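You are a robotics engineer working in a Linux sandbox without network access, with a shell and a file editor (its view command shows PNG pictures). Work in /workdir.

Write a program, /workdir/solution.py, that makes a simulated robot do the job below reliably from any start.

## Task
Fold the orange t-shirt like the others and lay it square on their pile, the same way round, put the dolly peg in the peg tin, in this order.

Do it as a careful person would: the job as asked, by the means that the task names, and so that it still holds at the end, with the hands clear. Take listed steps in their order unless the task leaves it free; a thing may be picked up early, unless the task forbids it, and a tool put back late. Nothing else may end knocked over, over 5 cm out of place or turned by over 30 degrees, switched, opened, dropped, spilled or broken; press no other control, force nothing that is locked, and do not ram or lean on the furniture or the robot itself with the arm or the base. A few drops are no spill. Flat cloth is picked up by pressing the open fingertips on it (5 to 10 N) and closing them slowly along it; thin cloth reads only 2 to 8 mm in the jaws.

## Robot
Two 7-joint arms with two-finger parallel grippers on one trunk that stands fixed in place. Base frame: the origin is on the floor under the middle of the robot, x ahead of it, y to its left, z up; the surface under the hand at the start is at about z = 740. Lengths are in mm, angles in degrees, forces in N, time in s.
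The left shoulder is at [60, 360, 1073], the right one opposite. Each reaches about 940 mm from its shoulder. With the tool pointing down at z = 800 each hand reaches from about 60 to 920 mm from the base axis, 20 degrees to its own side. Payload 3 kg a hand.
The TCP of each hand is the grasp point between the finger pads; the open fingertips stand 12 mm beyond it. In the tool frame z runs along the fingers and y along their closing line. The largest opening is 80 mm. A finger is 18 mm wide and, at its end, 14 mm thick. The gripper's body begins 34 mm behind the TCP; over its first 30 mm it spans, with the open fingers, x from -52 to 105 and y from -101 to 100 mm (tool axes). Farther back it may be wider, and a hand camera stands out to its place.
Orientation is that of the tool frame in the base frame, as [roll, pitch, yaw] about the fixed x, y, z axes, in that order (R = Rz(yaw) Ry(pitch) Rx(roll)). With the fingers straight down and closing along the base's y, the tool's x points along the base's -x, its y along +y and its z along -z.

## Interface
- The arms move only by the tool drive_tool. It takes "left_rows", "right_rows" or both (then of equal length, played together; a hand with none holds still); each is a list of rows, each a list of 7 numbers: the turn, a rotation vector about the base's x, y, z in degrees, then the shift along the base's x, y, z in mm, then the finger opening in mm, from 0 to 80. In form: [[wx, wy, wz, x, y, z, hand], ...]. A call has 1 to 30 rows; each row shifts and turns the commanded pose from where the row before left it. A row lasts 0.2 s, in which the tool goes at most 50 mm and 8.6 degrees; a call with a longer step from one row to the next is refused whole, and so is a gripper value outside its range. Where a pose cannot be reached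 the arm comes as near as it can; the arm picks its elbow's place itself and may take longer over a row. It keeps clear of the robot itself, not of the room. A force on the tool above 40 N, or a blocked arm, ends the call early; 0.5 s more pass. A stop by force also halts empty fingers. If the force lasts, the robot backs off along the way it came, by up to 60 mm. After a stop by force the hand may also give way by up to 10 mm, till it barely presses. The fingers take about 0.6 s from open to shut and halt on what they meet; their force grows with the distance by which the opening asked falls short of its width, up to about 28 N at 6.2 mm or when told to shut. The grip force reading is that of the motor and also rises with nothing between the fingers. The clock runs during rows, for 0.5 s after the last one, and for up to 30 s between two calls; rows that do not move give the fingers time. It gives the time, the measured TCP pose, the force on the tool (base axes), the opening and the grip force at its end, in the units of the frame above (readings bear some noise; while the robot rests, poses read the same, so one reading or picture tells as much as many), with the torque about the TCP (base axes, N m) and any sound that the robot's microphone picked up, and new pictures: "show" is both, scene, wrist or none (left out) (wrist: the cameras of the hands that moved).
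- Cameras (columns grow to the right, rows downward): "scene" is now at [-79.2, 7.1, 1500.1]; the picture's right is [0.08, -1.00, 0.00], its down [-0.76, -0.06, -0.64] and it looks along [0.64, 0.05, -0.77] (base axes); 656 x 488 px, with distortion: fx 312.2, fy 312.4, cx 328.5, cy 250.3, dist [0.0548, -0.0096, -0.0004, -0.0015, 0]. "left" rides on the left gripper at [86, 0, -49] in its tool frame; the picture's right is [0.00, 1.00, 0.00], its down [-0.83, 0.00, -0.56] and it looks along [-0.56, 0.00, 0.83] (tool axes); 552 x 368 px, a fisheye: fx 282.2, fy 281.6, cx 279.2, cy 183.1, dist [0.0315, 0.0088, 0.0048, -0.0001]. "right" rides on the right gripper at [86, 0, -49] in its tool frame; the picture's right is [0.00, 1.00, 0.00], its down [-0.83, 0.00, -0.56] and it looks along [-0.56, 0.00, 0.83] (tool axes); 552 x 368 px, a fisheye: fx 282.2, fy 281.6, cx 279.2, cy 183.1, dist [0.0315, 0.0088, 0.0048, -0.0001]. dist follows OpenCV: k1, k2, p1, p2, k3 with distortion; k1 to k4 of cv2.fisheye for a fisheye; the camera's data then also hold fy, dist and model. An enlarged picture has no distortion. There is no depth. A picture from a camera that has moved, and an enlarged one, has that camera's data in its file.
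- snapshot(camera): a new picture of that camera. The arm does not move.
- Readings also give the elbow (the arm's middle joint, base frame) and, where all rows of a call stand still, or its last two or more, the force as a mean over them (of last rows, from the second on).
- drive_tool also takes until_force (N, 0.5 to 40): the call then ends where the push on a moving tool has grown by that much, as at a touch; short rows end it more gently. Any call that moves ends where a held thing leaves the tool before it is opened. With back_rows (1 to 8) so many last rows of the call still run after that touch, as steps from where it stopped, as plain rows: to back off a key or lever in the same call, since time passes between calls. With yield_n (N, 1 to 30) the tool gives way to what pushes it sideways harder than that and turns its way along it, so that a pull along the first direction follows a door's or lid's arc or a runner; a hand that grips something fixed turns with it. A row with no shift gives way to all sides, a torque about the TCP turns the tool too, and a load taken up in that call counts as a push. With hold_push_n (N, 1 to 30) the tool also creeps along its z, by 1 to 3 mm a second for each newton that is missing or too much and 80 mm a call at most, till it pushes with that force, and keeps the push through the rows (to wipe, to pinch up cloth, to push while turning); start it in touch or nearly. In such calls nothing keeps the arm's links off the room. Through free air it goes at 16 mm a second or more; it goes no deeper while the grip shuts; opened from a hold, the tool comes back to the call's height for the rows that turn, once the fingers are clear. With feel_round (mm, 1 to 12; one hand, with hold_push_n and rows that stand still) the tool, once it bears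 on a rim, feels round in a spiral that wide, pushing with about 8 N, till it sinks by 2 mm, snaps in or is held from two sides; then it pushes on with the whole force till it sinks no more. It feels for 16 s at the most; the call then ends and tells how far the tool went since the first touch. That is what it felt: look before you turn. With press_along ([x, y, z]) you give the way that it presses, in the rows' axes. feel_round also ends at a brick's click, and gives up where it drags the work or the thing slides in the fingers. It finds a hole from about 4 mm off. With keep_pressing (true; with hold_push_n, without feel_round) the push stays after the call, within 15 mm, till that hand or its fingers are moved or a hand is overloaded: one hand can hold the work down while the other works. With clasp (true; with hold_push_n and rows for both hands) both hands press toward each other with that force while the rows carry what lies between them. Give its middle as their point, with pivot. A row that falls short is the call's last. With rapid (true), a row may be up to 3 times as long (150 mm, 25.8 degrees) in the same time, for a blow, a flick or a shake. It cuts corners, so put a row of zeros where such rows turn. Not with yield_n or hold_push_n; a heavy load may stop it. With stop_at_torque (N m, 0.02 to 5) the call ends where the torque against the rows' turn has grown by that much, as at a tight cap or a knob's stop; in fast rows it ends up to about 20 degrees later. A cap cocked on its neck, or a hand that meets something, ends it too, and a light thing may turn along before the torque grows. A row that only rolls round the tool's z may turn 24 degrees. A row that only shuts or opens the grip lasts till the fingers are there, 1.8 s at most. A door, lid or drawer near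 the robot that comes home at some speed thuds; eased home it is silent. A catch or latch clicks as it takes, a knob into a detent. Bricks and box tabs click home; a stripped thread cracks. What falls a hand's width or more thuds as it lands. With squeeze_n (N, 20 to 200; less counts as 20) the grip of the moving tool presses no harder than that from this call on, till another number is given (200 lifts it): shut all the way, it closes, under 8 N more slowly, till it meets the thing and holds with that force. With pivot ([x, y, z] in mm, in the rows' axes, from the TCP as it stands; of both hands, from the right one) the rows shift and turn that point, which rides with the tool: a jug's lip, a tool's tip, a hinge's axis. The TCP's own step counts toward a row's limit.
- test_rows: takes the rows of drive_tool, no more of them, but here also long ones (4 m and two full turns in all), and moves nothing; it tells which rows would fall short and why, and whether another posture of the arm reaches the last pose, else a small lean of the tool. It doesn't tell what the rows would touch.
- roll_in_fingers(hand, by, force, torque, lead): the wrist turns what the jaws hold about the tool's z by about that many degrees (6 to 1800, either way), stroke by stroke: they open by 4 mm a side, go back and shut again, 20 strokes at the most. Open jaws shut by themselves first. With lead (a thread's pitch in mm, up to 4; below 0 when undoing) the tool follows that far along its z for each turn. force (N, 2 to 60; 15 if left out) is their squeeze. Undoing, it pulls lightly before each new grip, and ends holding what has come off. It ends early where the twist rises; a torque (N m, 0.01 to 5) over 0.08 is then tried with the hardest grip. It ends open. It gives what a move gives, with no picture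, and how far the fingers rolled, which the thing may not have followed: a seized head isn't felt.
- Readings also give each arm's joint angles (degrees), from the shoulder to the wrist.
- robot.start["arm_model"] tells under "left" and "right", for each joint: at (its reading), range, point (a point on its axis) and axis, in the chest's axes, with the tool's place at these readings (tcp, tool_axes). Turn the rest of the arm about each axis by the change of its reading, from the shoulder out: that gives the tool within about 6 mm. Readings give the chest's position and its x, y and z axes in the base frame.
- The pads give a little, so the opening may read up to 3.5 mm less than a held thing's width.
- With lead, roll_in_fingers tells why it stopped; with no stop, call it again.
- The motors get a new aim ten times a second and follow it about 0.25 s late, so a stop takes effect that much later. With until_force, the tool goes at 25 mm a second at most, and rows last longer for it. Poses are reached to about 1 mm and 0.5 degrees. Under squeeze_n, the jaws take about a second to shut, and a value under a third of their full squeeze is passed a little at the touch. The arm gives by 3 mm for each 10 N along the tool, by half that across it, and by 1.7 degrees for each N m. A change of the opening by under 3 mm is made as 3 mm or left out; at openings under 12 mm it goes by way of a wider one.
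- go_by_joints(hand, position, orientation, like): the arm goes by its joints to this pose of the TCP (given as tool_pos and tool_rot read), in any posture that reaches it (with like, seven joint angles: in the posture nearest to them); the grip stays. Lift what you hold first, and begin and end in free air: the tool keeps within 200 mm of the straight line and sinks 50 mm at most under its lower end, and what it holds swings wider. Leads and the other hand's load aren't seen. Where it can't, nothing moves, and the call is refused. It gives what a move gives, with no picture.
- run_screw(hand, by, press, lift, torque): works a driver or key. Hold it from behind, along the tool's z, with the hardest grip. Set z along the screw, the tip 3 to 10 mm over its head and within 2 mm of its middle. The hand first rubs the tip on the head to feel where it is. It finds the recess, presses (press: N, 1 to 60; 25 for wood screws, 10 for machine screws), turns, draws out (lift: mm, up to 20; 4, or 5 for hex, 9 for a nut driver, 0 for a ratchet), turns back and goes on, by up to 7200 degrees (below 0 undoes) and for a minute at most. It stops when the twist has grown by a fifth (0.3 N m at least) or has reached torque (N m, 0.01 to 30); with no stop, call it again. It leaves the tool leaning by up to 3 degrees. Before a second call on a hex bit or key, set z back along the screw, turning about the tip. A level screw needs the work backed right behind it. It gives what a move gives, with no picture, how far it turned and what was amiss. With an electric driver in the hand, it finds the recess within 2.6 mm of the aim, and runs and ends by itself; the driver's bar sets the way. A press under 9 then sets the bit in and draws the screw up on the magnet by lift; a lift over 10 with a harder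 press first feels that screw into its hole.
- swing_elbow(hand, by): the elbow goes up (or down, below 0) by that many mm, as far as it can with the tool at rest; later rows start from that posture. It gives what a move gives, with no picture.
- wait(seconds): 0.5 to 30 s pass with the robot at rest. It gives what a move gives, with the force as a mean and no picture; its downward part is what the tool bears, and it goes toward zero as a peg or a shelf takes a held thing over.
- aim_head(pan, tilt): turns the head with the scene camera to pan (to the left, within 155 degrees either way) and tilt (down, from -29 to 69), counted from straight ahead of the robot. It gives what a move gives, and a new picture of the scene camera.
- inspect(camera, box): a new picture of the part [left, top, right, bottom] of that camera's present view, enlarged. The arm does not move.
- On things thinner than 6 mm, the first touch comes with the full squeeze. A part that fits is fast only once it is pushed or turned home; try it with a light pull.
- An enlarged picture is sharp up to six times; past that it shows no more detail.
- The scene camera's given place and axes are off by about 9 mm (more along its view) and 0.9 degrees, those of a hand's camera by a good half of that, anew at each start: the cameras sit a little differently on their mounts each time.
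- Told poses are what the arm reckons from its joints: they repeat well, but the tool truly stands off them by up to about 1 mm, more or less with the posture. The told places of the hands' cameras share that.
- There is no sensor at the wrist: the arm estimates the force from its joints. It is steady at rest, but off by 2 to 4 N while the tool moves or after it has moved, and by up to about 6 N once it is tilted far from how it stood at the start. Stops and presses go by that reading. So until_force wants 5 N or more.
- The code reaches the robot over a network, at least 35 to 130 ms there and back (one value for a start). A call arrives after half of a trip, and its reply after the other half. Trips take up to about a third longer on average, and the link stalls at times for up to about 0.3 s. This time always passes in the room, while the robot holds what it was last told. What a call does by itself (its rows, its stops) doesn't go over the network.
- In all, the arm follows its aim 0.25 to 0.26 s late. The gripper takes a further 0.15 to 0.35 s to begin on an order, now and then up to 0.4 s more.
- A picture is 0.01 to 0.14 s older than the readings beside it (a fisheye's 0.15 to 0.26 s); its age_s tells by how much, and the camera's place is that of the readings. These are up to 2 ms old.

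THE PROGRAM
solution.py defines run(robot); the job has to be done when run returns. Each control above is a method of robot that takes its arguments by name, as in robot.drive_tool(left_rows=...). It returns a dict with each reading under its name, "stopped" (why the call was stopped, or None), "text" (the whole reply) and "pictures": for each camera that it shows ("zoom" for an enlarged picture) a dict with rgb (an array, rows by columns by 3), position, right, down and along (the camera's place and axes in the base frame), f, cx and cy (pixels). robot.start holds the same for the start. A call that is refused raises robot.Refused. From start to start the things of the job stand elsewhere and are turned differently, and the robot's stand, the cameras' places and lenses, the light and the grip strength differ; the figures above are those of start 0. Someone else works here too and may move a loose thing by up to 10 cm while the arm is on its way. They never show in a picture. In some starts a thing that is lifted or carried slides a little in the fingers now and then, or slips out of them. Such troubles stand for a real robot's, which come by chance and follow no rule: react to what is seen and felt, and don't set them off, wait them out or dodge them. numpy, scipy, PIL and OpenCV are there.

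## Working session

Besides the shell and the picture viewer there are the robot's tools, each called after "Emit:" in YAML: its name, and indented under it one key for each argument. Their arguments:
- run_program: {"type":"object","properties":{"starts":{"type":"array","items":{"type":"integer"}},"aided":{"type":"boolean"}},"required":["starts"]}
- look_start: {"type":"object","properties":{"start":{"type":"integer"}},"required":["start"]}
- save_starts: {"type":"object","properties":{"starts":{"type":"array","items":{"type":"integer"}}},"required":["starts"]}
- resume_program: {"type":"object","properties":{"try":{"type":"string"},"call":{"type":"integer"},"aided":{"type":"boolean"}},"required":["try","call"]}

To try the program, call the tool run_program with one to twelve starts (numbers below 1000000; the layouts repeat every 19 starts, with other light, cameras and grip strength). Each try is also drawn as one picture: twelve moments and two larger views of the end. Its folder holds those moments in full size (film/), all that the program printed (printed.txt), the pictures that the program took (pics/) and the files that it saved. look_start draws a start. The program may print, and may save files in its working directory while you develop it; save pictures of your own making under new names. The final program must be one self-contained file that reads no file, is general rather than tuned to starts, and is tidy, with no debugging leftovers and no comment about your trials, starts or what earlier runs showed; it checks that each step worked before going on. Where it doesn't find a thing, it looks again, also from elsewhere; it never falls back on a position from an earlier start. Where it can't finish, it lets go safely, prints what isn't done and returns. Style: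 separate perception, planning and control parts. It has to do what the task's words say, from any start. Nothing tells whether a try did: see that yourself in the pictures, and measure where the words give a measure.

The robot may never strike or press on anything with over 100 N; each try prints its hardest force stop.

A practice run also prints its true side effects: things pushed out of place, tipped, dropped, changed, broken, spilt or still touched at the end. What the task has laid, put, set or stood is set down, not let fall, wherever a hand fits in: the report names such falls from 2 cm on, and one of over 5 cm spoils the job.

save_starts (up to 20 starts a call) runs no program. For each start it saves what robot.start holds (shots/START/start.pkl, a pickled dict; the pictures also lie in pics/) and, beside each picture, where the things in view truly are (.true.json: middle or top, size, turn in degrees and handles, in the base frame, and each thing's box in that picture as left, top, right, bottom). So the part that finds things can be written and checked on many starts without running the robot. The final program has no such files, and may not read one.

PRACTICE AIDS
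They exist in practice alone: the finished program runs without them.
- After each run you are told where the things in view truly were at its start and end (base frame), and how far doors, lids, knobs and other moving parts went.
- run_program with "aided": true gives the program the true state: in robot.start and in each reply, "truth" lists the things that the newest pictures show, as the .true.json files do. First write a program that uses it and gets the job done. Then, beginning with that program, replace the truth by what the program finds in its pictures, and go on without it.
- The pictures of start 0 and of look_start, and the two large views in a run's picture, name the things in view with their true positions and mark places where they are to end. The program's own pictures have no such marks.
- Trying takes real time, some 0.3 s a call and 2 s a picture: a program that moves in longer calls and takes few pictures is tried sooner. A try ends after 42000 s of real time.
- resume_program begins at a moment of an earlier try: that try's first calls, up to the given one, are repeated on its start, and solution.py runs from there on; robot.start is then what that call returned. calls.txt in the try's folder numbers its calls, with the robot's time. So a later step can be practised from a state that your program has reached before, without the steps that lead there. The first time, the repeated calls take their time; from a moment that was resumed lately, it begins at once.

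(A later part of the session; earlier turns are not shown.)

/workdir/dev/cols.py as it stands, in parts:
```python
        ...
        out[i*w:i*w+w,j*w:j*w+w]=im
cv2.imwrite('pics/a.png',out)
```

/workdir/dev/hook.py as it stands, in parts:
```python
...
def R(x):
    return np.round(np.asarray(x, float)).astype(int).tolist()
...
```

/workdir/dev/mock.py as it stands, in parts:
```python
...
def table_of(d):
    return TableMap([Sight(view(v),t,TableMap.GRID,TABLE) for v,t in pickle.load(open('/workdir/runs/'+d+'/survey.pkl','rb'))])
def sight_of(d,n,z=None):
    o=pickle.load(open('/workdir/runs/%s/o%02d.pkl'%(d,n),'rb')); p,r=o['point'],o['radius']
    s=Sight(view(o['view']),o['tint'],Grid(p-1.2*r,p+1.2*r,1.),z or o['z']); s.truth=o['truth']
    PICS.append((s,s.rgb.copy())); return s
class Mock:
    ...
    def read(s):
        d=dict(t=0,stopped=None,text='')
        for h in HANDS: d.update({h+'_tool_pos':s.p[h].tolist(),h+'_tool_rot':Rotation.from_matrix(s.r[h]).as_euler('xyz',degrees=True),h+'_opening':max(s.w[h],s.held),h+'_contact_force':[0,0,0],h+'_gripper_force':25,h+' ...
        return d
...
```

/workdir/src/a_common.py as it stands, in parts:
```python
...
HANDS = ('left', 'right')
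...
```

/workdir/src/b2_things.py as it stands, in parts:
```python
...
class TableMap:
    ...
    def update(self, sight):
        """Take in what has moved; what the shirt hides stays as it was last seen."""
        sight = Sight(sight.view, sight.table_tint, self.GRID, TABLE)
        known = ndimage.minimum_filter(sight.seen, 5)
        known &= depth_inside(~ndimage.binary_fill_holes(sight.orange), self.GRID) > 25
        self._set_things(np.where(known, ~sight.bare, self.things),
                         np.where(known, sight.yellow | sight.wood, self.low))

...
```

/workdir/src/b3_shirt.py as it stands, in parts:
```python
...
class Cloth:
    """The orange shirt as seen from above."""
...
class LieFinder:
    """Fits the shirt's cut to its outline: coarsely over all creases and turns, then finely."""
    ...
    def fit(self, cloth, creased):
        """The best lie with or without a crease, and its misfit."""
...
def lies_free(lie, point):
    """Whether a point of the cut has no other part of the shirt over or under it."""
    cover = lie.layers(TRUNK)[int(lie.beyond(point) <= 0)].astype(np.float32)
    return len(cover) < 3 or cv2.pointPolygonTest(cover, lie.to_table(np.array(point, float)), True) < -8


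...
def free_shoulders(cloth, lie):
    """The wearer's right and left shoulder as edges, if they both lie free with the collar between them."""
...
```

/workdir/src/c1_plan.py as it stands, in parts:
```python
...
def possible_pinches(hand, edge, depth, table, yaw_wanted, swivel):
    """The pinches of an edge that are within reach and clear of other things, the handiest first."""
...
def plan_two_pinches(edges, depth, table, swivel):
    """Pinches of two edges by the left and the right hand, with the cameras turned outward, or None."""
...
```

Emit:
run_program:
  starts: [0,1,3,9,10,16]
  aided: true

```text
start 0: the program ran to its end; ended at 319 s after 147 calls; force stops 0; side effects: none; picture: runs/028_start0/film.png
truly, at the start (base frame, mm): orange t-shirt middle [475.0, 360.0, 770.0], its own corners (two of the hem, then the upper outer ends) [[449.0, 379.0, 746.0], [436.0, 357.0, 746.0], [477.0, 269.0, 745.0], [394.0, 445.0, 745.0]], the middle of its top edge [497.0, 403.0, 745.0], 25% lying open; dolly peg middle [739.0, 318.0, 748.0], turned -33.0 degrees; peg tin top [719.0, -389.0, 744.0], turned -93.0 degrees; shallow laundry basket middle [461.0, 349.0, 765.0], turned -97.0 degrees; yellow two-by-two brick middle [366.0, 569.0, 752.0], turned 94.0 degrees; blue two-by-two brick middle [483.0, 601.0, 752.0], turned 87.0 degrees; blue two-by-four brick middle [364.0, 646.0, 752.0], turned -91.0 degrees; clear blue two-by-two brick middle [486.0, 664.0, 752.0], turned -94.0 degrees; yellow two-by-two brick middle [426.0, 721.0, 752.0], turned -92.0 degrees; yellow two-by-two brick middle [364.0, 720.0, 752.0], turned 86.0 degrees; black two-by-two brick middle [482.0, 723.0, 752.0], turned 94.0 degrees; red two-by-four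 brick middle [546.0, 704.0, 752.0], turned 91.0 degrees
truly, at the end (base frame, mm): orange t-shirt middle [537.0, -18.0, 749.0], its own corners (two of the hem, then the upper outer ends) [[748.0, 14.0, 756.0], [750.0, -25.0, 758.0], [442.0, 12.0, 773.0], [466.0, -3.0, 761.0]], the middle of its top edge [336.0, -34.0, 742.0], 50% lying open; dolly peg middle [739.0, 318.0, 748.0], turned -33.0 degrees; peg tin top [719.0, -389.0, 744.0], turned -93.0 degrees; yellow two-by-two brick middle [366.0, 569.0, 752.0], turned 94.0 degrees; blue two-by-four brick middle [364.0, 646.0, 752.0], turned -91.0 degrees; yellow two-by-two brick middle [364.0, 720.0, 752.0], turned 86.0 degrees; yellow two-by-two brick middle [426.0, 721.0, 752.0], turned -92.0 degrees; blue two-by-two brick middle [483.0, 601.0, 752.0], turned 87.0 degrees; clear blue two-by-two brick middle [486.0, 664.0, 752.0], turned -94.0 degrees; black two-by-two brick middle [482.0, 723.0, 752.0], turned 94.0 degrees; red two-by-four brick middle [546.0, 704.0, 752.0], turned 91.0 degrees
setback what was held has slipped out of the fingers

start 1: the program ran to its end; ended at 288 s after 145 calls; force stops 0; side effects: none; picture: runs/028_start1/film.png
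truly, at the start (base frame, mm): orange t-shirt middle [449.0, 224.0, 770.0], its own corners (two of the hem, then the upper outer ends) [[419.0, 236.0, 746.0], [412.0, 211.0, 746.0], [474.0, 137.0, 745.0], [348.0, 285.0, 745.0]], the middle of its top edge [458.0, 272.0, 745.0], 24% lying open; dolly peg middle [697.0, 242.0, 748.0], turned 25.0 degrees; peg tin top [655.0, -455.0, 744.0], turned -111.0 degrees; blue two-by-two brick middle [433.0, 451.0, 752.0], turned 87.0 degrees; shallow laundry basket middle [438.0, 210.0, 765.0], turned -81.0 degrees; clear blue two-by-two brick middle [436.0, 514.0, 752.0], turned -94.0 degrees; red two-by-four brick middle [496.0, 554.0, 752.0], turned 91.0 degrees; yellow two-by-two brick middle [316.0, 419.0, 752.0], turned 94.0 degrees; black two-by-two brick middle [432.0, 573.0, 752.0], turned 94.0 degrees; blue two-by-four brick middle [314.0, 496.0, 752.0], turned -91.0 degrees; yellow two-by-two brick middle [376.0, 571.0, 752.0], turned -92.0 degrees; leaflet middle [724.0, 665.0, 873.0], turned -90.0 degrees
truly, at the end (base frame, mm): orange t-shirt middle [522.0, -114.0, 749.0], its own corners (two of the hem, then the upper outer ends) [[719.0, -33.0, 757.0], [727.0, -71.0, 756.0], [440.0, -123.0, 755.0], [408.0, -71.0, 750.0]], the middle of its top edge [336.0, -187.0, 742.0], 51% lying open; dolly peg middle [697.0, 242.0, 748.0], turned 25.0 degrees; peg tin top [655.0, -455.0, 744.0], turned -111.0 degrees; yellow two-by-two brick middle [314.0, 570.0, 752.0], turned 86.0 degrees; yellow two-by-two brick middle [376.0, 571.0, 752.0], turned -92.0 degrees; blue two-by-four brick middle [314.0, 496.0, 752.0], turned -91.0 degrees; black two-by-two brick middle [432.0, 573.0, 752.0], turned 94.0 degrees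; clear blue two-by-two brick middle [436.0, 514.0, 752.0], turned -94.0 degrees; grey base plate middle [401.0, 727.0, 745.0], turned 90.0 degrees; red two-by-four brick middle [496.0, 554.0, 752.0], turned 91.0 degrees; yellow two-by-two brick middle [316.0, 419.0, 752.0], turned 94.0 degrees; blue two-by-two brick middle [433.0, 451.0, 752.0], turned 87.0 degrees
setback what was held has slipped out of the fingers

start 3: the program ran to its end; ended at 631 s after 253 calls; force stops 0; side effects: none; picture: runs/028_start3/film.png
truly, at the start (base frame, mm): orange t-shirt middle [499.0, 87.0, 770.0], its own corners (two of the hem, then the upper outer ends) [[468.0, 99.0, 746.0], [461.0, 74.0, 746.0], [523.0, 0.0, 745.0], [397.0, 148.0, 745.0]], the middle of its top edge [508.0, 134.0, 745.0], 25% lying open; dolly peg middle [774.0, 2.0, 748.0], turned -132.0 degrees; peg tin top [745.0, -639.0, 744.0], turned -110.0 degrees; shallow laundry basket middle [488.0, 73.0, 765.0], turned -82.0 degrees; blue two-by-two brick middle [483.0, 301.0, 752.0], turned 87.0 degrees; clear blue two-by-two brick middle [486.0, 364.0, 752.0], turned -94.0 degrees; red two-by-four brick middle [545.0, 404.0, 752.0], turned 91.0 degrees; black two-by-two brick middle [482.0, 423.0, 752.0], turned 94.0 degrees; yellow two-by-two brick middle [366.0, 270.0, 752.0], turned 94.0 degrees; leaflet middle [774.0, 515.0, 873.0], turned -90.0 degrees
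truly, at the end (base frame, mm): orange t-shirt middle [690.0, -281.0, 745.0], its own corners (two of the hem, then the upper outer ends) [[638.0, -16.0, 749.0], [569.0, -289.0, 752.0], [847.0, -490.0, 748.0], [481.0, -244.0, 748.0]], the middle of its top edge [660.0, -433.0, 742.0], 59% lying open; dolly peg middle [774.0, 2.0, 748.0], turned -132.0 degrees; peg tin top [745.0, -639.0, 744.0], turned -110.0 degrees; grey base plate middle [451.0, 577.0, 745.0], turned 90.0 degrees; yellow two-by-two brick middle [364.0, 421.0, 752.0], turned 86.0 degrees; yellow two-by-two brick middle [426.0, 421.0, 752.0], turned -92.0 degrees; black two-by-two brick middle [482.0, 423.0, 752.0], turned 94.0 degrees
setback the shirt does not come to lie flat
setback what was held has slipped out of the fingers

start 9: the program ran to its end; ended at 410 s after 189 calls; force stops 0; side effects: none; picture: runs/028_start9/film.png
truly, at the start (base frame, mm): orange t-shirt middle [500.0, 490.0, 770.0], its own corners (two of the hem, then the upper outer ends) [[467.0, 490.0, 746.0], [469.0, 464.0, 746.0], [553.0, 417.0, 745.0], [383.0, 512.0, 745.0]], the middle of its top edge [492.0, 537.0, 745.0], 25% lying open; dolly peg middle [718.0, 358.0, 748.0], turned 101.0 degrees; peg tin top [659.0, -276.0, 744.0], turned -54.0 degrees; shallow laundry basket middle [494.0, 472.0, 765.0], turned -61.0 degrees; leaflet middle [936.0, -75.0, 873.0], turned 90.0 degrees; peg tin middle [659.0, -276.0, 755.0], turned -54.0 degrees; yellow two-by-two brick middle [316.0, 669.0, 752.0], turned 94.0 degrees; blue two-by-two brick middle [433.0, 701.0, 752.0], turned 87.0 degrees; folded green t-shirt middle [393.0, -287.0, 771.0], turned -91.0 degrees
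truly, at the end (base frame, mm): orange t-shirt middle [498.0, 91.0, 749.0], its own corners (two of the hem, then the upper outer ends) [[715.0, 131.0, 746.0], [709.0, 53.0, 755.0], [406.0, 107.0, 767.0], [439.0, 150.0, 763.0]], the middle of its top edge [297.0, 86.0, 742.0], 55% lying open; dolly peg middle [718.0, 358.0, 748.0], turned 101.0 degrees; peg tin top [659.0, -276.0, 744.0], turned -54.0 degrees
setback what was held has slipped out of the fingers

start 10: the program ran to its end; ended at 868 s after 380 calls; force stops 0; side effects: none; picture: runs/028_start10/film.png
truly, at the start (base frame, mm): orange t-shirt middle [567.0, 354.0, 770.0], its own corners (two of the hem, then the upper outer ends) [[537.0, 368.0, 746.0], [529.0, 343.0, 746.0], [588.0, 266.0, 745.0], [469.0, 420.0, 745.0]], the middle of its top edge [578.0, 401.0, 745.0], 25% lying open; dolly peg middle [760.0, 307.0, 748.0], turned 47.0 degrees; peg tin top [864.0, -400.0, 744.0], turned -108.0 degrees; shallow laundry basket middle [555.0, 341.0, 765.0], turned -84.0 degrees; yellow two-by-two brick middle [466.0, 569.0, 752.0], turned 94.0 degrees; folded green t-shirt middle [540.0, -413.0, 771.0], turned -89.0 degrees; folded red t-shirt middle [550.0, -409.0, 750.0], turned -91.0 degrees; blue two-by-two brick middle [583.0, 601.0, 752.0], turned 87.0 degrees; blue two-by-four brick middle [464.0, 646.0, 752.0], turned -91.0 degrees
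truly, at the end (base frame, mm): orange t-shirt middle [692.0, -20.0, 748.0], its own corners (two of the hem, then the upper outer ends) [[860.0, -13.0, 764.0], [898.0, -70.0, 756.0], [633.0, 0.0, 749.0], [662.0, 82.0, 741.0]], the middle of its top edge [490.0, -35.0, 742.0], 56% lying open; dolly peg middle [760.0, 307.0, 748.0], turned 47.0 degrees; peg tin top [864.0, -400.0, 744.0], turned -108.0 degrees; yellow two-by-two brick middle [466.0, 569.0, 752.0], turned 94.0 degrees; blue two-by-four brick middle [464.0, 646.0, 752.0], turned -91.0 degrees; yellow two-by-two brick middle [464.0, 720.0, 752.0], turned 86.0 degrees; yellow two-by-two brick middle [526.0, 721.0, 752.0], turned -92.0 degrees; blue two-by-two brick middle [583.0, 601.0, 752.0], turned 87.0 degrees; clear blue two-by-two brick middle [586.0, 664.0, 752.0], turned -94.0 degrees; black two-by-two brick middle [582.0, 723.0, 752.0], turned 94.0 degrees

start 16: the program ran to its end; ended at 298 s after 144 calls; force stops 0; side effects: none; picture: runs/028_start16/film.png
truly, at the start (base frame, mm): orange t-shirt middle [451.0, 109.0, 770.0], its own corners (two of the hem, then the upper outer ends) [[434.0, 137.0, 746.0], [413.0, 121.0, 746.0], [419.0, 25.0, 745.0], [406.0, 219.0, 745.0]], the middle of its top edge [487.0, 142.0, 745.0], 25% lying open; dolly peg middle [722.0, 54.0, 748.0], turned -114.0 degrees; peg tin top [653.0, -534.0, 744.0], turned -114.0 degrees; shallow laundry basket middle [434.0, 104.0, 765.0], turned -118.0 degrees; blue two-by-two brick middle [433.0, 351.0, 752.0], turned 87.0 degrees; clear blue two-by-two brick middle [436.0, 414.0, 752.0], turned -94.0 degrees; red two-by-four brick middle [495.0, 454.0, 752.0], turned 91.0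 degrees; yellow two-by-two brick middle [316.0, 320.0, 752.0], turned 94.0 degrees
truly, at the end (base frame, mm): orange t-shirt middle [489.0, -249.0, 748.0], its own corners (two of the hem, then the upper outer ends) [[679.0, -169.0, 751.0], [699.0, -204.0, 755.0], [417.0, -252.0, 753.0], [405.0, -235.0, 755.0]], the middle of its top edge [303.0, -316.0, 742.0], 53% lying open; dolly peg middle [722.0, 54.0, 748.0], turned -114.0 degrees; peg tin top [653.0, -534.0, 744.0], turned -114.0 degrees; grey base plate middle [401.0, 627.0, 745.0], turned 90.0 degrees; yellow two-by-two brick middle [314.0, 470.0, 752.0], turned 86.0 degrees; yellow two-by-two brick middle [376.0, 471.0, 752.0], turned -92.0 degrees; black two-by-two brick middle [432.0, 473.0, 752.0], turned 94.0 degrees; blue two-by-four brick middle [314.0, 396.0, 752.0], turned -91.0 degrees; clear blue two-by-two brick middle [436.0, 414.0, 752.0], turned -94.0 degrees; red two-by-four brick middle [495.0, 454.0, 752.0], turned 91.0 degrees
setback what was held has slipped out of the fingers
```

```bash
cd /workdir; for s in 0 1 3 9 10 16; do echo == $s; grep "VARIANT\|SHORT\|REFUSED\|SWING\|Setback\|SIDES\|stopped.*above" runs/028_start$s/log.txt | cut -c1-200; done
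```

```text
== 0
VARIANT {'hem_first': False, 'along': 112, 'inset': 4, 'arch': 0.8, 'z': 38, 'lean': 10}
  SIDES [331, -33] 6.0 [[164, 208, 184, 157, 160], [179, 236, 150, 152, 154]] ([132, 205], [132, -4])
  SIDES [333, -35] 6.1 [[86, 83, 78, 102, 145], [178, 235, 150, 152, 154]] ([362, 137], [405, 43])
  SIDES [333, -35] 6.3 [[85, 83, 82, 84, 87], [181, 233, 150, 152, 154]] None
  SIDES [333, -35] 5.3 [[86, 84, 85, 89, 94], [175, 232, 146, 147, 148]] ([115, -232], [115, 31])
  SIDES [333, -35] 5.2 [[83, 83, 85, 89, 94], [82, 92, 100, 112, 123]] ([403, -123], [413, -43])
  SIDES [333, -35] 5.3 [[82, 83, 84, 88, 94], [84, 92, 98, 98, 84]] None
VARIANT {'hem_first': True, 'along': 112, 'inset': 4, 'arch': 0.65, 'z': 38, 'lean': 10}
    raise Setback('what was held has slipped out of the fingers')
<run_path>.Setback: what was held has slipped out of the fingers
== 1
VARIANT {'hem_first': True, 'along': 112, 'inset': 4, 'arch': 0.65, 'z': 38, 'lean': 10}
  SIDES [329, -179] 16.9 [[153, 175, 154, 152, 158], [201, 246, 155, 153, 154]] ([397, 158], [394, 43])
  SIDES [331, -178] 17.4 [[149, 159, 154, 101, 94], [201, 245, 156, 155, 154]] ([129, 159], [129, 42])
  SIDES [330, -181] 17.7 [[92, 89, 87, 94, 95], [198, 244, 155, 154, 154]] None
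  SIDES [330, -181] 18.1 [[91, 89, 86, 92, 92], [200, 243, 156, 156, 157]] ([392, -156], [401, -43])
  SIDES [334, -188] 19.2 [[97, 95, 89, 93, 92], [162, 224, 169, 87, 82]] ([126, -224], [126, 23])
  SIDES [332, -182] 18.4 [[101, 105, 87, 92, 92], [80, 92, 92, 86, 83]] None
VARIANT {'hem_first': False, 'along': 112, 'inset': 4, 'arch': 0.5, 'z': 38, 'lean': 10}
    raise Setback('what was held has slipped out of the fingers')
<run_path>.Setback: what was held has slipped out of the fingers
== 3
VARIANT {'hem_first': False, 'along': 112, 'inset': 4, 'arch': 0.8, 'z': 38, 'lean': 10}
  SHORT left [-1, 1, -5, 0, 0, 0] [62, 11, 4, 83, -1, 86, 100] gap 96 []
  SHORT right [-1, 1, -6, 0, 0, 0] [9, -9, 17, 97, 3, 92, -2] gap 452 []
  SHORT left [0, 0, -5, 0, 0, 0] [56, 10, 12, 84, -2, 86, -67] gap 108 []
  SHORT right [-2, 2, -6, 0, 0, 0] [7, -9, 19, 97, 3, 92, -17] gap 451 []
  SHORT right [-1, 1, -6, 0, 0, 0] [12, -9, 14, 97, 2, 92, 31] gap 451 []
  SHORT left [-2, 0, -6, 0, 0, 0] [53, 9, 15, 86, -2, 85, 99] gap 109 []
  SHORT right [-1, 2, -5, 0, 0, 0] [8, -9, 18, 97, 3, 92, -9] gap 452 []
  SHORT left [-1, 1, -6, 0, 0, 0] [64, 11, 3, 83, -1, 86, 85] gap 104 []
  SHORT right [-1, 3, -5, 0, 0, 0] [12, -9, 15, 96, 2, 92, 28] gap 452 []
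  SHORT right [-2, 1, -6, 0, 0, 0] [12, -9, 14, 97, 2, 92, 29] gap 451 []
  SHORT left [-1, 0, -6, 0, 0, 0] [54, 9, 14, 86, -2, 85, 100] gap 108 []
    raise Setback('the shirt does not come to lie flat')
<run_path>.Setback: the shirt does not come to lie flat
VARIANT {'hem_first': True, 'along': 112, 'inset': 4, 'arch': 0.65, 'z': 38, 'lean': 10}
    raise Setback('what was held has slipped out of the fingers')
<run_path>.Setback: what was held has slipped out of the fingers
== 9
VARIANT {'hem_first': False, 'along': 112, 'inset': 4, 'arch': 0.5, 'z': 38, 'lean': 10}
  SIDES [287, 89] 0.6 [[148, 171, 172, 143, 148], [198, 225, 157, 156, 154]] ([130, 169], [130, 32])
  SIDES [291, 91] 0.4 [[88, 90, 95, 102, 111], [198, 225, 157, 157, 154]] ([414, 113], [404, 43])
  SIDES [291, 91] 0.8 [[88, 90, 94, 94, 84], [200, 227, 156, 156, 154]] None
  SIDES [291, 91] -0.4 [[89, 93, 99, 101, 92], [195, 225, 152, 149, 146]] ([116, -225], [116, 24])
  SIDES [291, 89] -0.2 [[92, 96, 100, 102, 92], [96, 100, 104, 118, 124]] ([402, -124], [409, -43])
  SIDES [293, 87] 0.9 [[90, 94, 99, 101, 93], [99, 102, 104, 101, 95]] None
VARIANT {'hem_first': False, 'along': 112, 'inset': 4, 'arch': 0.8, 'z': 38, 'lean': 10}
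    raise Setback('what was held has slipped out of the fingers')
<run_path>.Setback: what was held has slipped out of the fingers
== 10
VARIANT {'hem_first': False, 'along': 112, 'inset': 4, 'arch': 0.8, 'z': 38, 'lean': 10}
  SHORT left [-2, 0, -6, 0, 0, 0] [30, -19, 1, 118, 0, 82, -119] gap 191 []
  SHORT right [-2, -3, -6, 0, 0, 0] [35, 29, 8, 57, -5, 65, -107] gap 341 []
  SHORT left [-1, 1, -6, 0, 0, 0] [30, -18, 1, 117, 0, 82, 36] gap 144 []
  SHORT left [-1, 1, -6, 0, 0, 0] [18, 24, 10, 65, -4, 92, -58] gap 28 []
  SHORT right [-2, 0, -6, 0, 0, 0] [19, 22, 0, 67, 0, 91, -76] gap 28 []
  SIDES [427, -73] 11.5 [[175, 246, 199, 155, 157], [196, 219, 146, 151, 154]] ([111, 246], [111, -45])
  SIDES [428, -79] 12.7 [[72, 76, 73, 118, 149], [195, 212, 145, 151, 154]] ([347, 138], [396, 43])
  SHORT left [-2, -1, -6, 0, 0, 0] [26, 69, -4, 55, -6, 48, 41] gap 565 []
  SIDES [427, -77] 12.3 [[70, 75, 74, 72, 94], [194, 215, 146, 151, 154]] None
  SIDES [427, -77] 12.1 [[70, 75, 75, 73, 96], [193, 214, 145, 149, 152]] ([96, -216], [96, 15])
  SIDES [428, -79] 12.0 [[70, 75, 75, 73, 96], [87, 91, 96, 112, 124]] ([385, -122], [411, -43])
  SHORT right [-2, 1, -6, 0, 0, 0] [28, 74, -7, 51, -7, 37, 20] gap 575 []
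  SIDES [442, -88] 16.9 [[69, 73, 72, 69, 90], [88, 95, 99, 103, 96]] None
VARIANT {'hem_first': True, 'along': 112, 'inset': 4, 'arch': 0.65, 'z': 38, 'lean': 10}
  SHORT left [-2, 1, -5, 0, 0, 0] [30, -19, 0, 118, 0, 81, 61] gap 190 []
  SHORT right [-2, 0, -5, 0, 0, 0] [35, 30, 9, 55, -6, 65, -120] gap 338 []
  SHORT left [-2, 0, -6, 0, 0, 0] [29, -18, 2, 117, 1, 82, -110] gap 151 []
  SHORT right [-2, 1, -5, 0, 0, 0] [35, 30, 9, 55, -6, 66, -118] gap 338 []
  SHORT left [-2, 0, -5, 0, 1, 0] [28, -21, 1, 119, 0, 82, -104] gap 201 []
  SHORT right [-1, 0, -6, 0, 0, 0] [33, 30, 12, 55, -7, 65, -125] gap 339 []
  REFUSED go_by_joints it found no way there; nothing moved
  SWING left t=592 [617, -43, 980, -33, -1, -1] [-2, 2, 1, 0, 0, 0] [0, 37, 46, 90, -31, 65, 20] [-36, 8, 46, -1, -31, 5, 17]
  REFUSED go_by_joints it found no way there; nothing moved
  SHORT right [-2, 1, -6, 0, 1, 1] [35, 31, 9, 54, -6, 66, -146] gap 337 []
  SHORT left [-1, 0, -5, 0, 0, 0] [28, -18, 3, 117, 1, 82, 14] gap 136 []
  SIDES [464, -39] 2.2 [[122, 164, 158, 160, 170], [137, 220, 181, 156, 154]] ([377, 160], [393, 43])
  SHORT left [-2, -1, -6, 0, 0, 0] [29, 76, -9, 52, -7, 22, 37] gap 581 []
  SIDES [479, -22] 0.2 [[112, 135, 140, 95, 72], [159, 234, 184, 159, 154]] ([127, 134], [127, 67])
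  SIDES [479, -22] 0.1 [[106, 133, 131, 95, 74], [158, 233, 185, 159, 153]] ([133, 126], [133, 75])
  SIDES [479, -22] -2.8 [[111, 131, 140, 105, 93], [147, 226, 184, 145, 135]] ([132, -225], [132, 24])
  SIDES [481, -25] -2.5 [[111, 133, 140, 105, 92], [86, 98, 104, 115, 125]] ([395, -123], [405, -43])
  SIDES [485, -31] -0.6 [[113, 134, 141, 103, 92], [87, 97, 101, 98, 87]] None
== 16
VARIANT {'hem_first': True, 'along': 112, 'inset': 4, 'arch': 0.65, 'z': 38, 'lean': 10}
  SIDES [293, -319] 16.5 [[149, 174, 159, 161, 163], [182, 231, 145, 152, 154]] ([410, 163], [405, 43])
  SIDES [295, -316] 17.1 [[145, 170, 155, 104, 94], [184, 234, 148, 152, 154]] ([131, 170], [131, 31])
  SIDES [294, -314] 16.7 [[96, 92, 98, 102, 95], [184, 236, 150, 152, 154]] None
  SIDES [294, -314] 17.4 [[95, 91, 96, 99, 92], [187, 237, 151, 156, 158]] ([395, -157], [405, -43])
  SIDES [295, -318] 17.7 [[97, 94, 98, 99, 91], [155, 217, 175, 88, 84]] ([131, -214], [131, 13])
  SIDES [296, -320] 18.1 [[103, 98, 101, 101, 92], [87, 89, 86, 86, 85]] None
VARIANT {'hem_first': False, 'along': 112, 'inset': 4, 'arch': 0.5, 'z': 38, 'lean': 10}
    raise Setback('what was held has slipped out of the fingers')
<run_path>.Setback: what was held has slipped out of the fingers
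```

```bash
cd /workdir && cat > dev/pick.py <<'E'
import sys,glob,cv2,numpy as np
# pick.py width cols crop run:start:n,n,n ...   (n may be a-b)
w,cols,crop=int(sys.argv[1]),int(sys.argv[2]),float(sys.argv[3]); ims=[]
for a in sys.argv[4:]:
    run,st,ns=a.split(':')
    fs=sorted(glob.glob(f'runs/{int(run):03d}_start{st}/o*.jpg'),key=lambda f:int(f.split('/o')[-1][:-4]))
    idx=[]
    for n in ns.split(','):
        if n.startswith('-'): idx+=list(range(max(len(fs)+int(n),0),len(fs)))
        elif '-' in n: idx+=list(range(int(n.split('-')[0])-1,int(n.split('-')[1])))
        else: idx.append(int(n)-1)
    for i in idx:
        if i>=len(fs): ims.append(np.zeros((w,w,3),np.uint8)); continue
        im=cv2.imread(fs[i]); n=int(len(im)*crop); im=cv2.resize(im[n:len(im)-n,n:len(im)-n],(w,w),interpolation=cv2.INTER_AREA)
        lab=f'{run}:{st}:{i+1}'
        cv2.putText(im,lab,(3,12),0,0.42,(0,0,0),3);cv2.putText(im,lab,(3,12),0,0.42,(255,255,255),1); ims.append(im)
while len(ims)%cols: ims.append(np.zeros((w,w,3),np.uint8))
cv2.imwrite('pics/a.png',np.vstack([np.hstack(ims[i:i+cols]) for i in range(0,len(ims),cols)]))
E
for s in 0 1 9 16 10; do echo $s $(grep -B3 SIDES runs/028_start$s/log.txt | grep -o "^LOOK [0-9]*" | cut -d' ' -f2 | tr '\n' ' '); done; python dev/pick.py 270 6 0.14 28:0:5-10 28:1:5-10 28:16:5-10 28:3:2-7
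```

```text
0 6 7 8 9
1 6 7 8 9
9 10 11 12 13
16 6 7 8 9
10 8 9 10 11 29 30 31 32 33
```

View /workdir/pics/a.png

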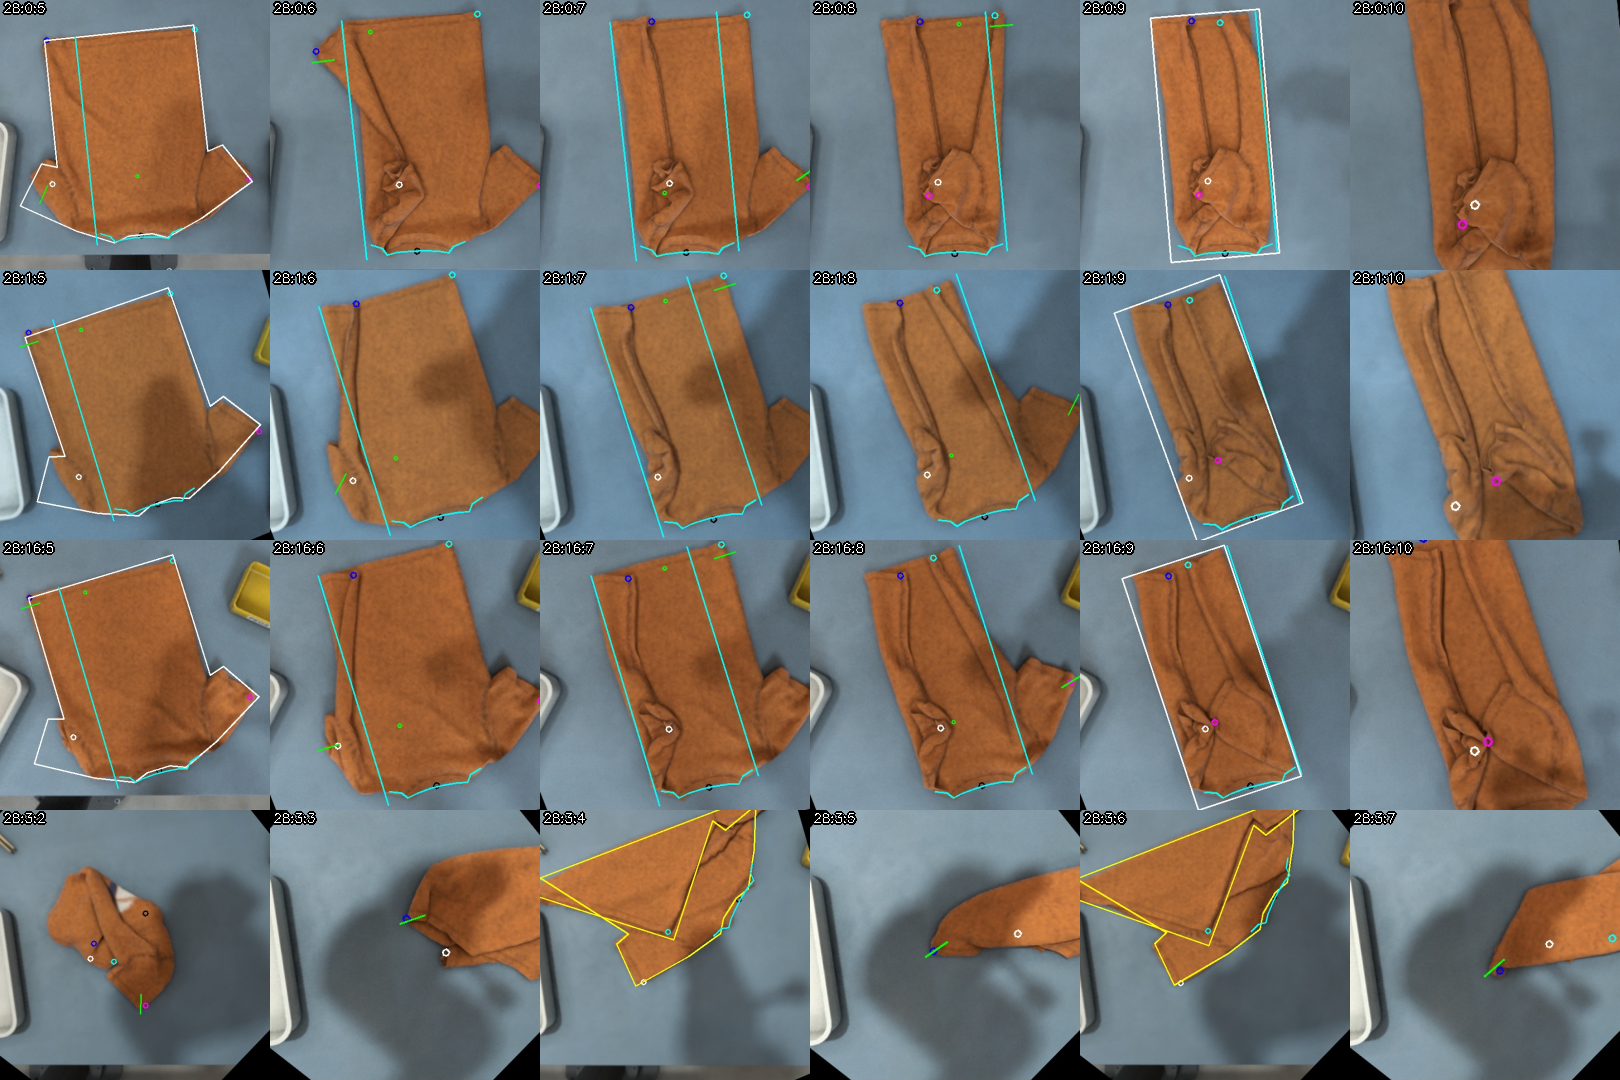

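```bash
cd /workdir && python dev/pick.py 200 8 0.08 28:9:2-9 28:10:2-9 28:10:10-17 28:10:18-25 28:10:26-33; grep -A4 "LOOK [46] " runs/028_start3/log.txt | cut -c1-170;  grep -A4 "LOOK [4-8] " runs/028_start9/log.txt | grep -v "^t=\|LANE\|^--" | cut -c1-170
```

```text
LOOK 4 call 52 [[647, -7, 762], [575, -288, 756], [850, -489, 752], [472, -238, 741]] [641, -433, 742] 0.62 772.0
  LANE [350, -390] 24.0
  FIT False [ 789.3 -450.   128.4    0.9    0.8    0.  1000. ] 0.92 0.84 misfit 0.464 area 87903.0 print False
  FIT True [ 604.1 -156.8  342.4    1.     0.9   38.   128.3] 0.97 0.95 misfit 0.053 area 87903.0 print False
  COLLAR [632, -438] 62 2.7
--
LOOK 6 call 73 [[661, -19, 767], [577, -288, 754], [846, -475, 751], [470, -232, 744]] [647, -424, 742] 0.61 775.0
  LANE [350, -390] 24.0
  FIT False [ 840.4 -381.5  148.8    0.9    0.8    0.  1000. ] 0.90 0.84 misfit 0.465 area 86373.0 print False
  FIT True [ 838.6  -63.6  239.7    1.     1.   140.3 -131.6] 0.96 0.99 misfit 0.049 area 86373.0 print False
  COLLAR [643, -431] 64 3.0
LOOK 4 call 52 [[656, 359, 760], [481, 141, 754], [641, -146, 756], [461, 228, 741]] [499, -20, 742] 0.52 770.0
  FIT False [ 530.2  -93.    81.1    0.9    0.7    0.  1000. ] 0.91 0.75 misfit 0.627 area 74846.0 print False
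  FIT True [ 828.6  216.   213.3    0.9    1.   140.2 -155.2] 0.95 0.96 misfit 0.118 area 74846.0 print False
  COLLAR [491, -24] 35 1.9
LOOK 5 call 60 [[485, 151, 742], [433, -41, 745], [421, -248, 967], [522, 44, 743]] [398, -164, 751] 0.3 973.0
LOOK 6 call 73 [[641, 357, 743], [493, 142, 746], [636, -162, 758], [444, 231, 741]] [491, -19, 742] 0.56 769.0
  FIT False [ 583.8 -102.9   96.2    0.9    0.8    0.  1000. ] 0.89 0.76 misfit 0.506 area 82454.0 print False
  FIT True [544.2 220.3 324.5   0.9   1.   32.8 150.2] 0.95 0.96 misfit 0.090 area 82454.0 print False
  COLLAR [484, -26] 36 3.1
LOOK 7 call 81 [[519, 156, 742], [406, -4, 742], [408, -261, 971], [454, 84, 741]] [475, -165, 762] 0.29 975.0
LOOK 8 call 94 [[655, 368, 745], [490, 152, 746], [659, -146, 749], [451, 235, 741]] [521, -12, 742] 0.52 766.0
  FIT False [ 709.2  -33.4  130.     0.9    0.8    0.  1000. ] 0.86 0.83 misfit 0.634 area 76353.0 print False
  FIT True [544.1 264.6 317.7   0.9   1.   39.1 151.6] 0.95 0.97 misfit 0.119 area 76353.0 print False
  COLLAR [511, -16] 38 2.5
```

View /workdir/pics/a.png

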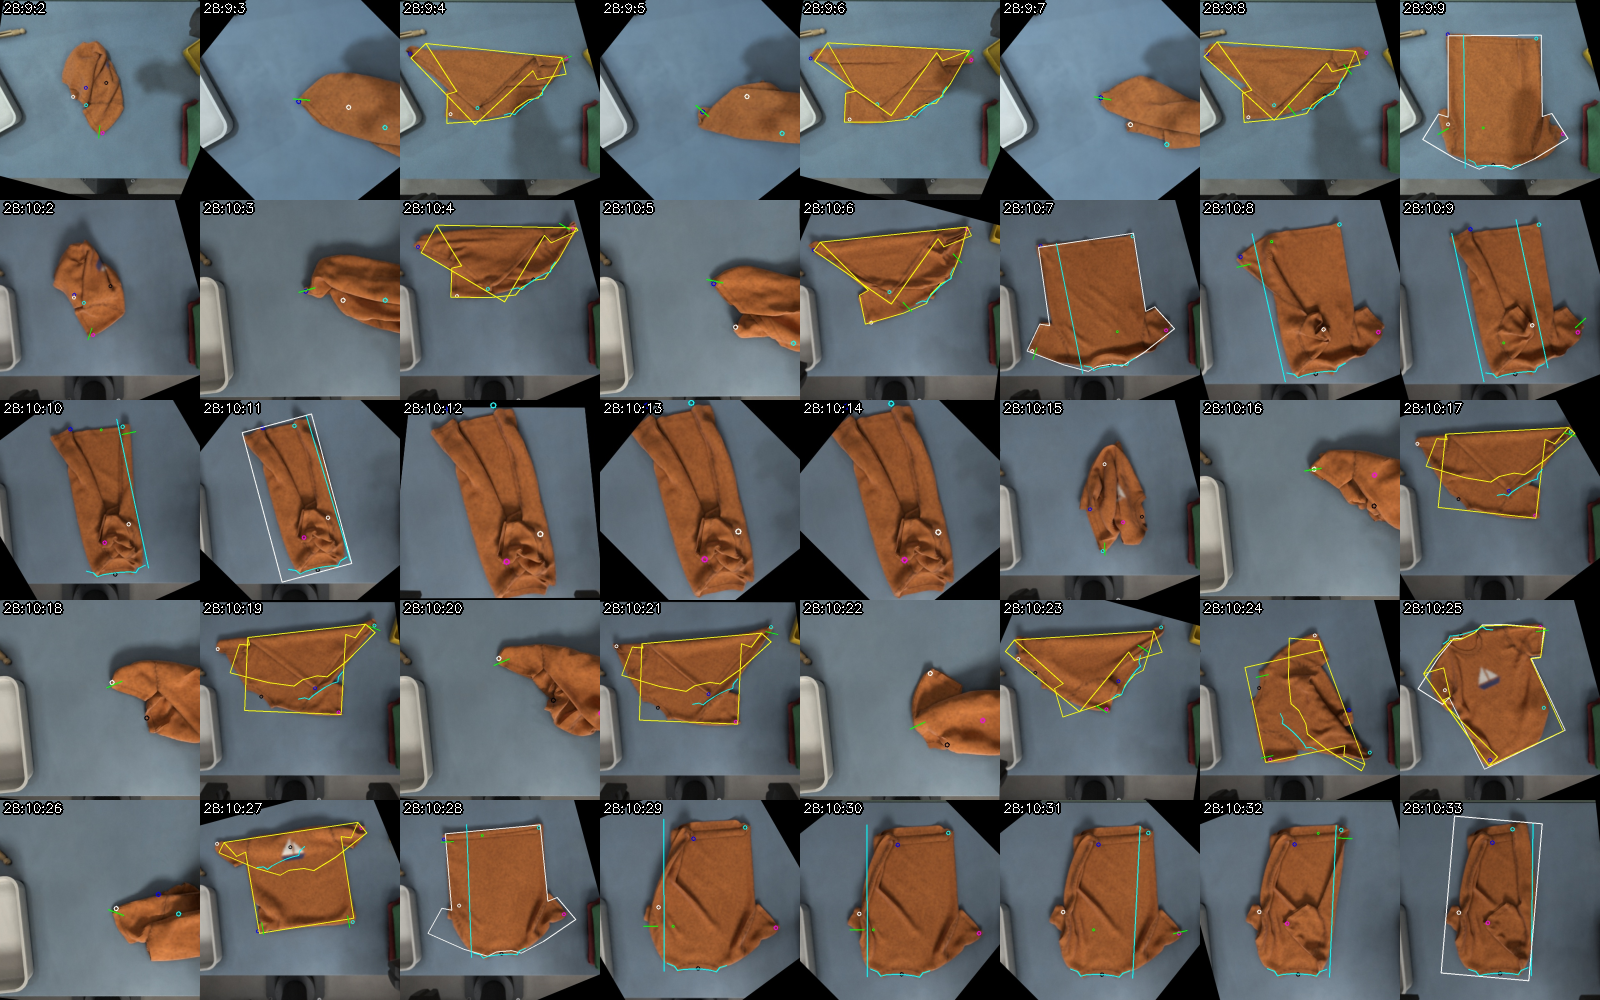

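```bash
cd /workdir && cat > /tmp/m.py <<'E'
exec(open('/workdir/dev/mock.py').read())
finder=LieFinder()
d='028_start3'; T=table_of(d)
for n in (2,4,6):
    s=sight_of(d,n); T.update(s)
    if n==2: continue
    c=Cloth(s); lie,m=finder.fit(c,True); e=free_shoulders(c,lie); print(e, [lies_free(lie,(390,105*k)) for k in (1,-1)])
    if e:
      for h,x in zip(HANDS,e): print(h,[R(p.pose) for p in possible_pinches(h,x,26,T,0,45)][:6])
      print(plan_two_pinches(e,26,T,45))
import json
for st in range(19):
    t={}
    for f in glob.glob('/workdir/shots/%d/pics/*.true.json'%st):
        j=json.load(open(f)); j=j if isinstance(j,list) else j.get('things',j)
        for x in j: t[x['name']]=R(x.get('middle',x.get('top'))[:2])
    print(st,[(k.split()[-2][:5],v) for k,v in t.items() if any(w in k for w in ('basket','green t','peg'))])
E
python /tmp/m.py
```

```text
[Edge(point=array([ 550.7, -358.5]), inward=np.float64(62.07269572227286)), Edge(point=array([ 745.7, -461.5]), inward=np.float64(62.07269572227286))] [True, True]
left []
right [[749, -456, 752, -28, -1, -1], [749, -456, 752, -28, 5, -4], [749, -456, 752, -28, -6, 1], [753, -458, 752, -13, 0, -1], [744, -453, 752, -43, -1, -1], [749, -456, 752, -28, -11, 4]]
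None
[Edge(point=array([ 555.7, -354.5]), inward=np.float64(63.716922707325736)), Edge(point=array([ 756.7, -457.5]), inward=np.float64(63.716922707325736))] [True, True]
left []
right [[759, -452, 752, -26, -1, -1], [759, -452, 752, -26, 5, -4], [759, -452, 752, -26, -6, 1], [764, -454, 752, -11, 0, -1], [755, -449, 752, -41, -1, -1], [759, -452, 752, -26, -11, 4]]
NoneTraceback (most recent call last):
  File "/tmp/m.py", line 16, in <module>
    for x in j: t[x['name']]=R(x.get('middle',x.get('top'))[:2])
                               ~~~~~~~~~~~~~~~~~~~~~~~~~~~~^^^^
TypeError: 'NoneType' object is not subscriptable
```

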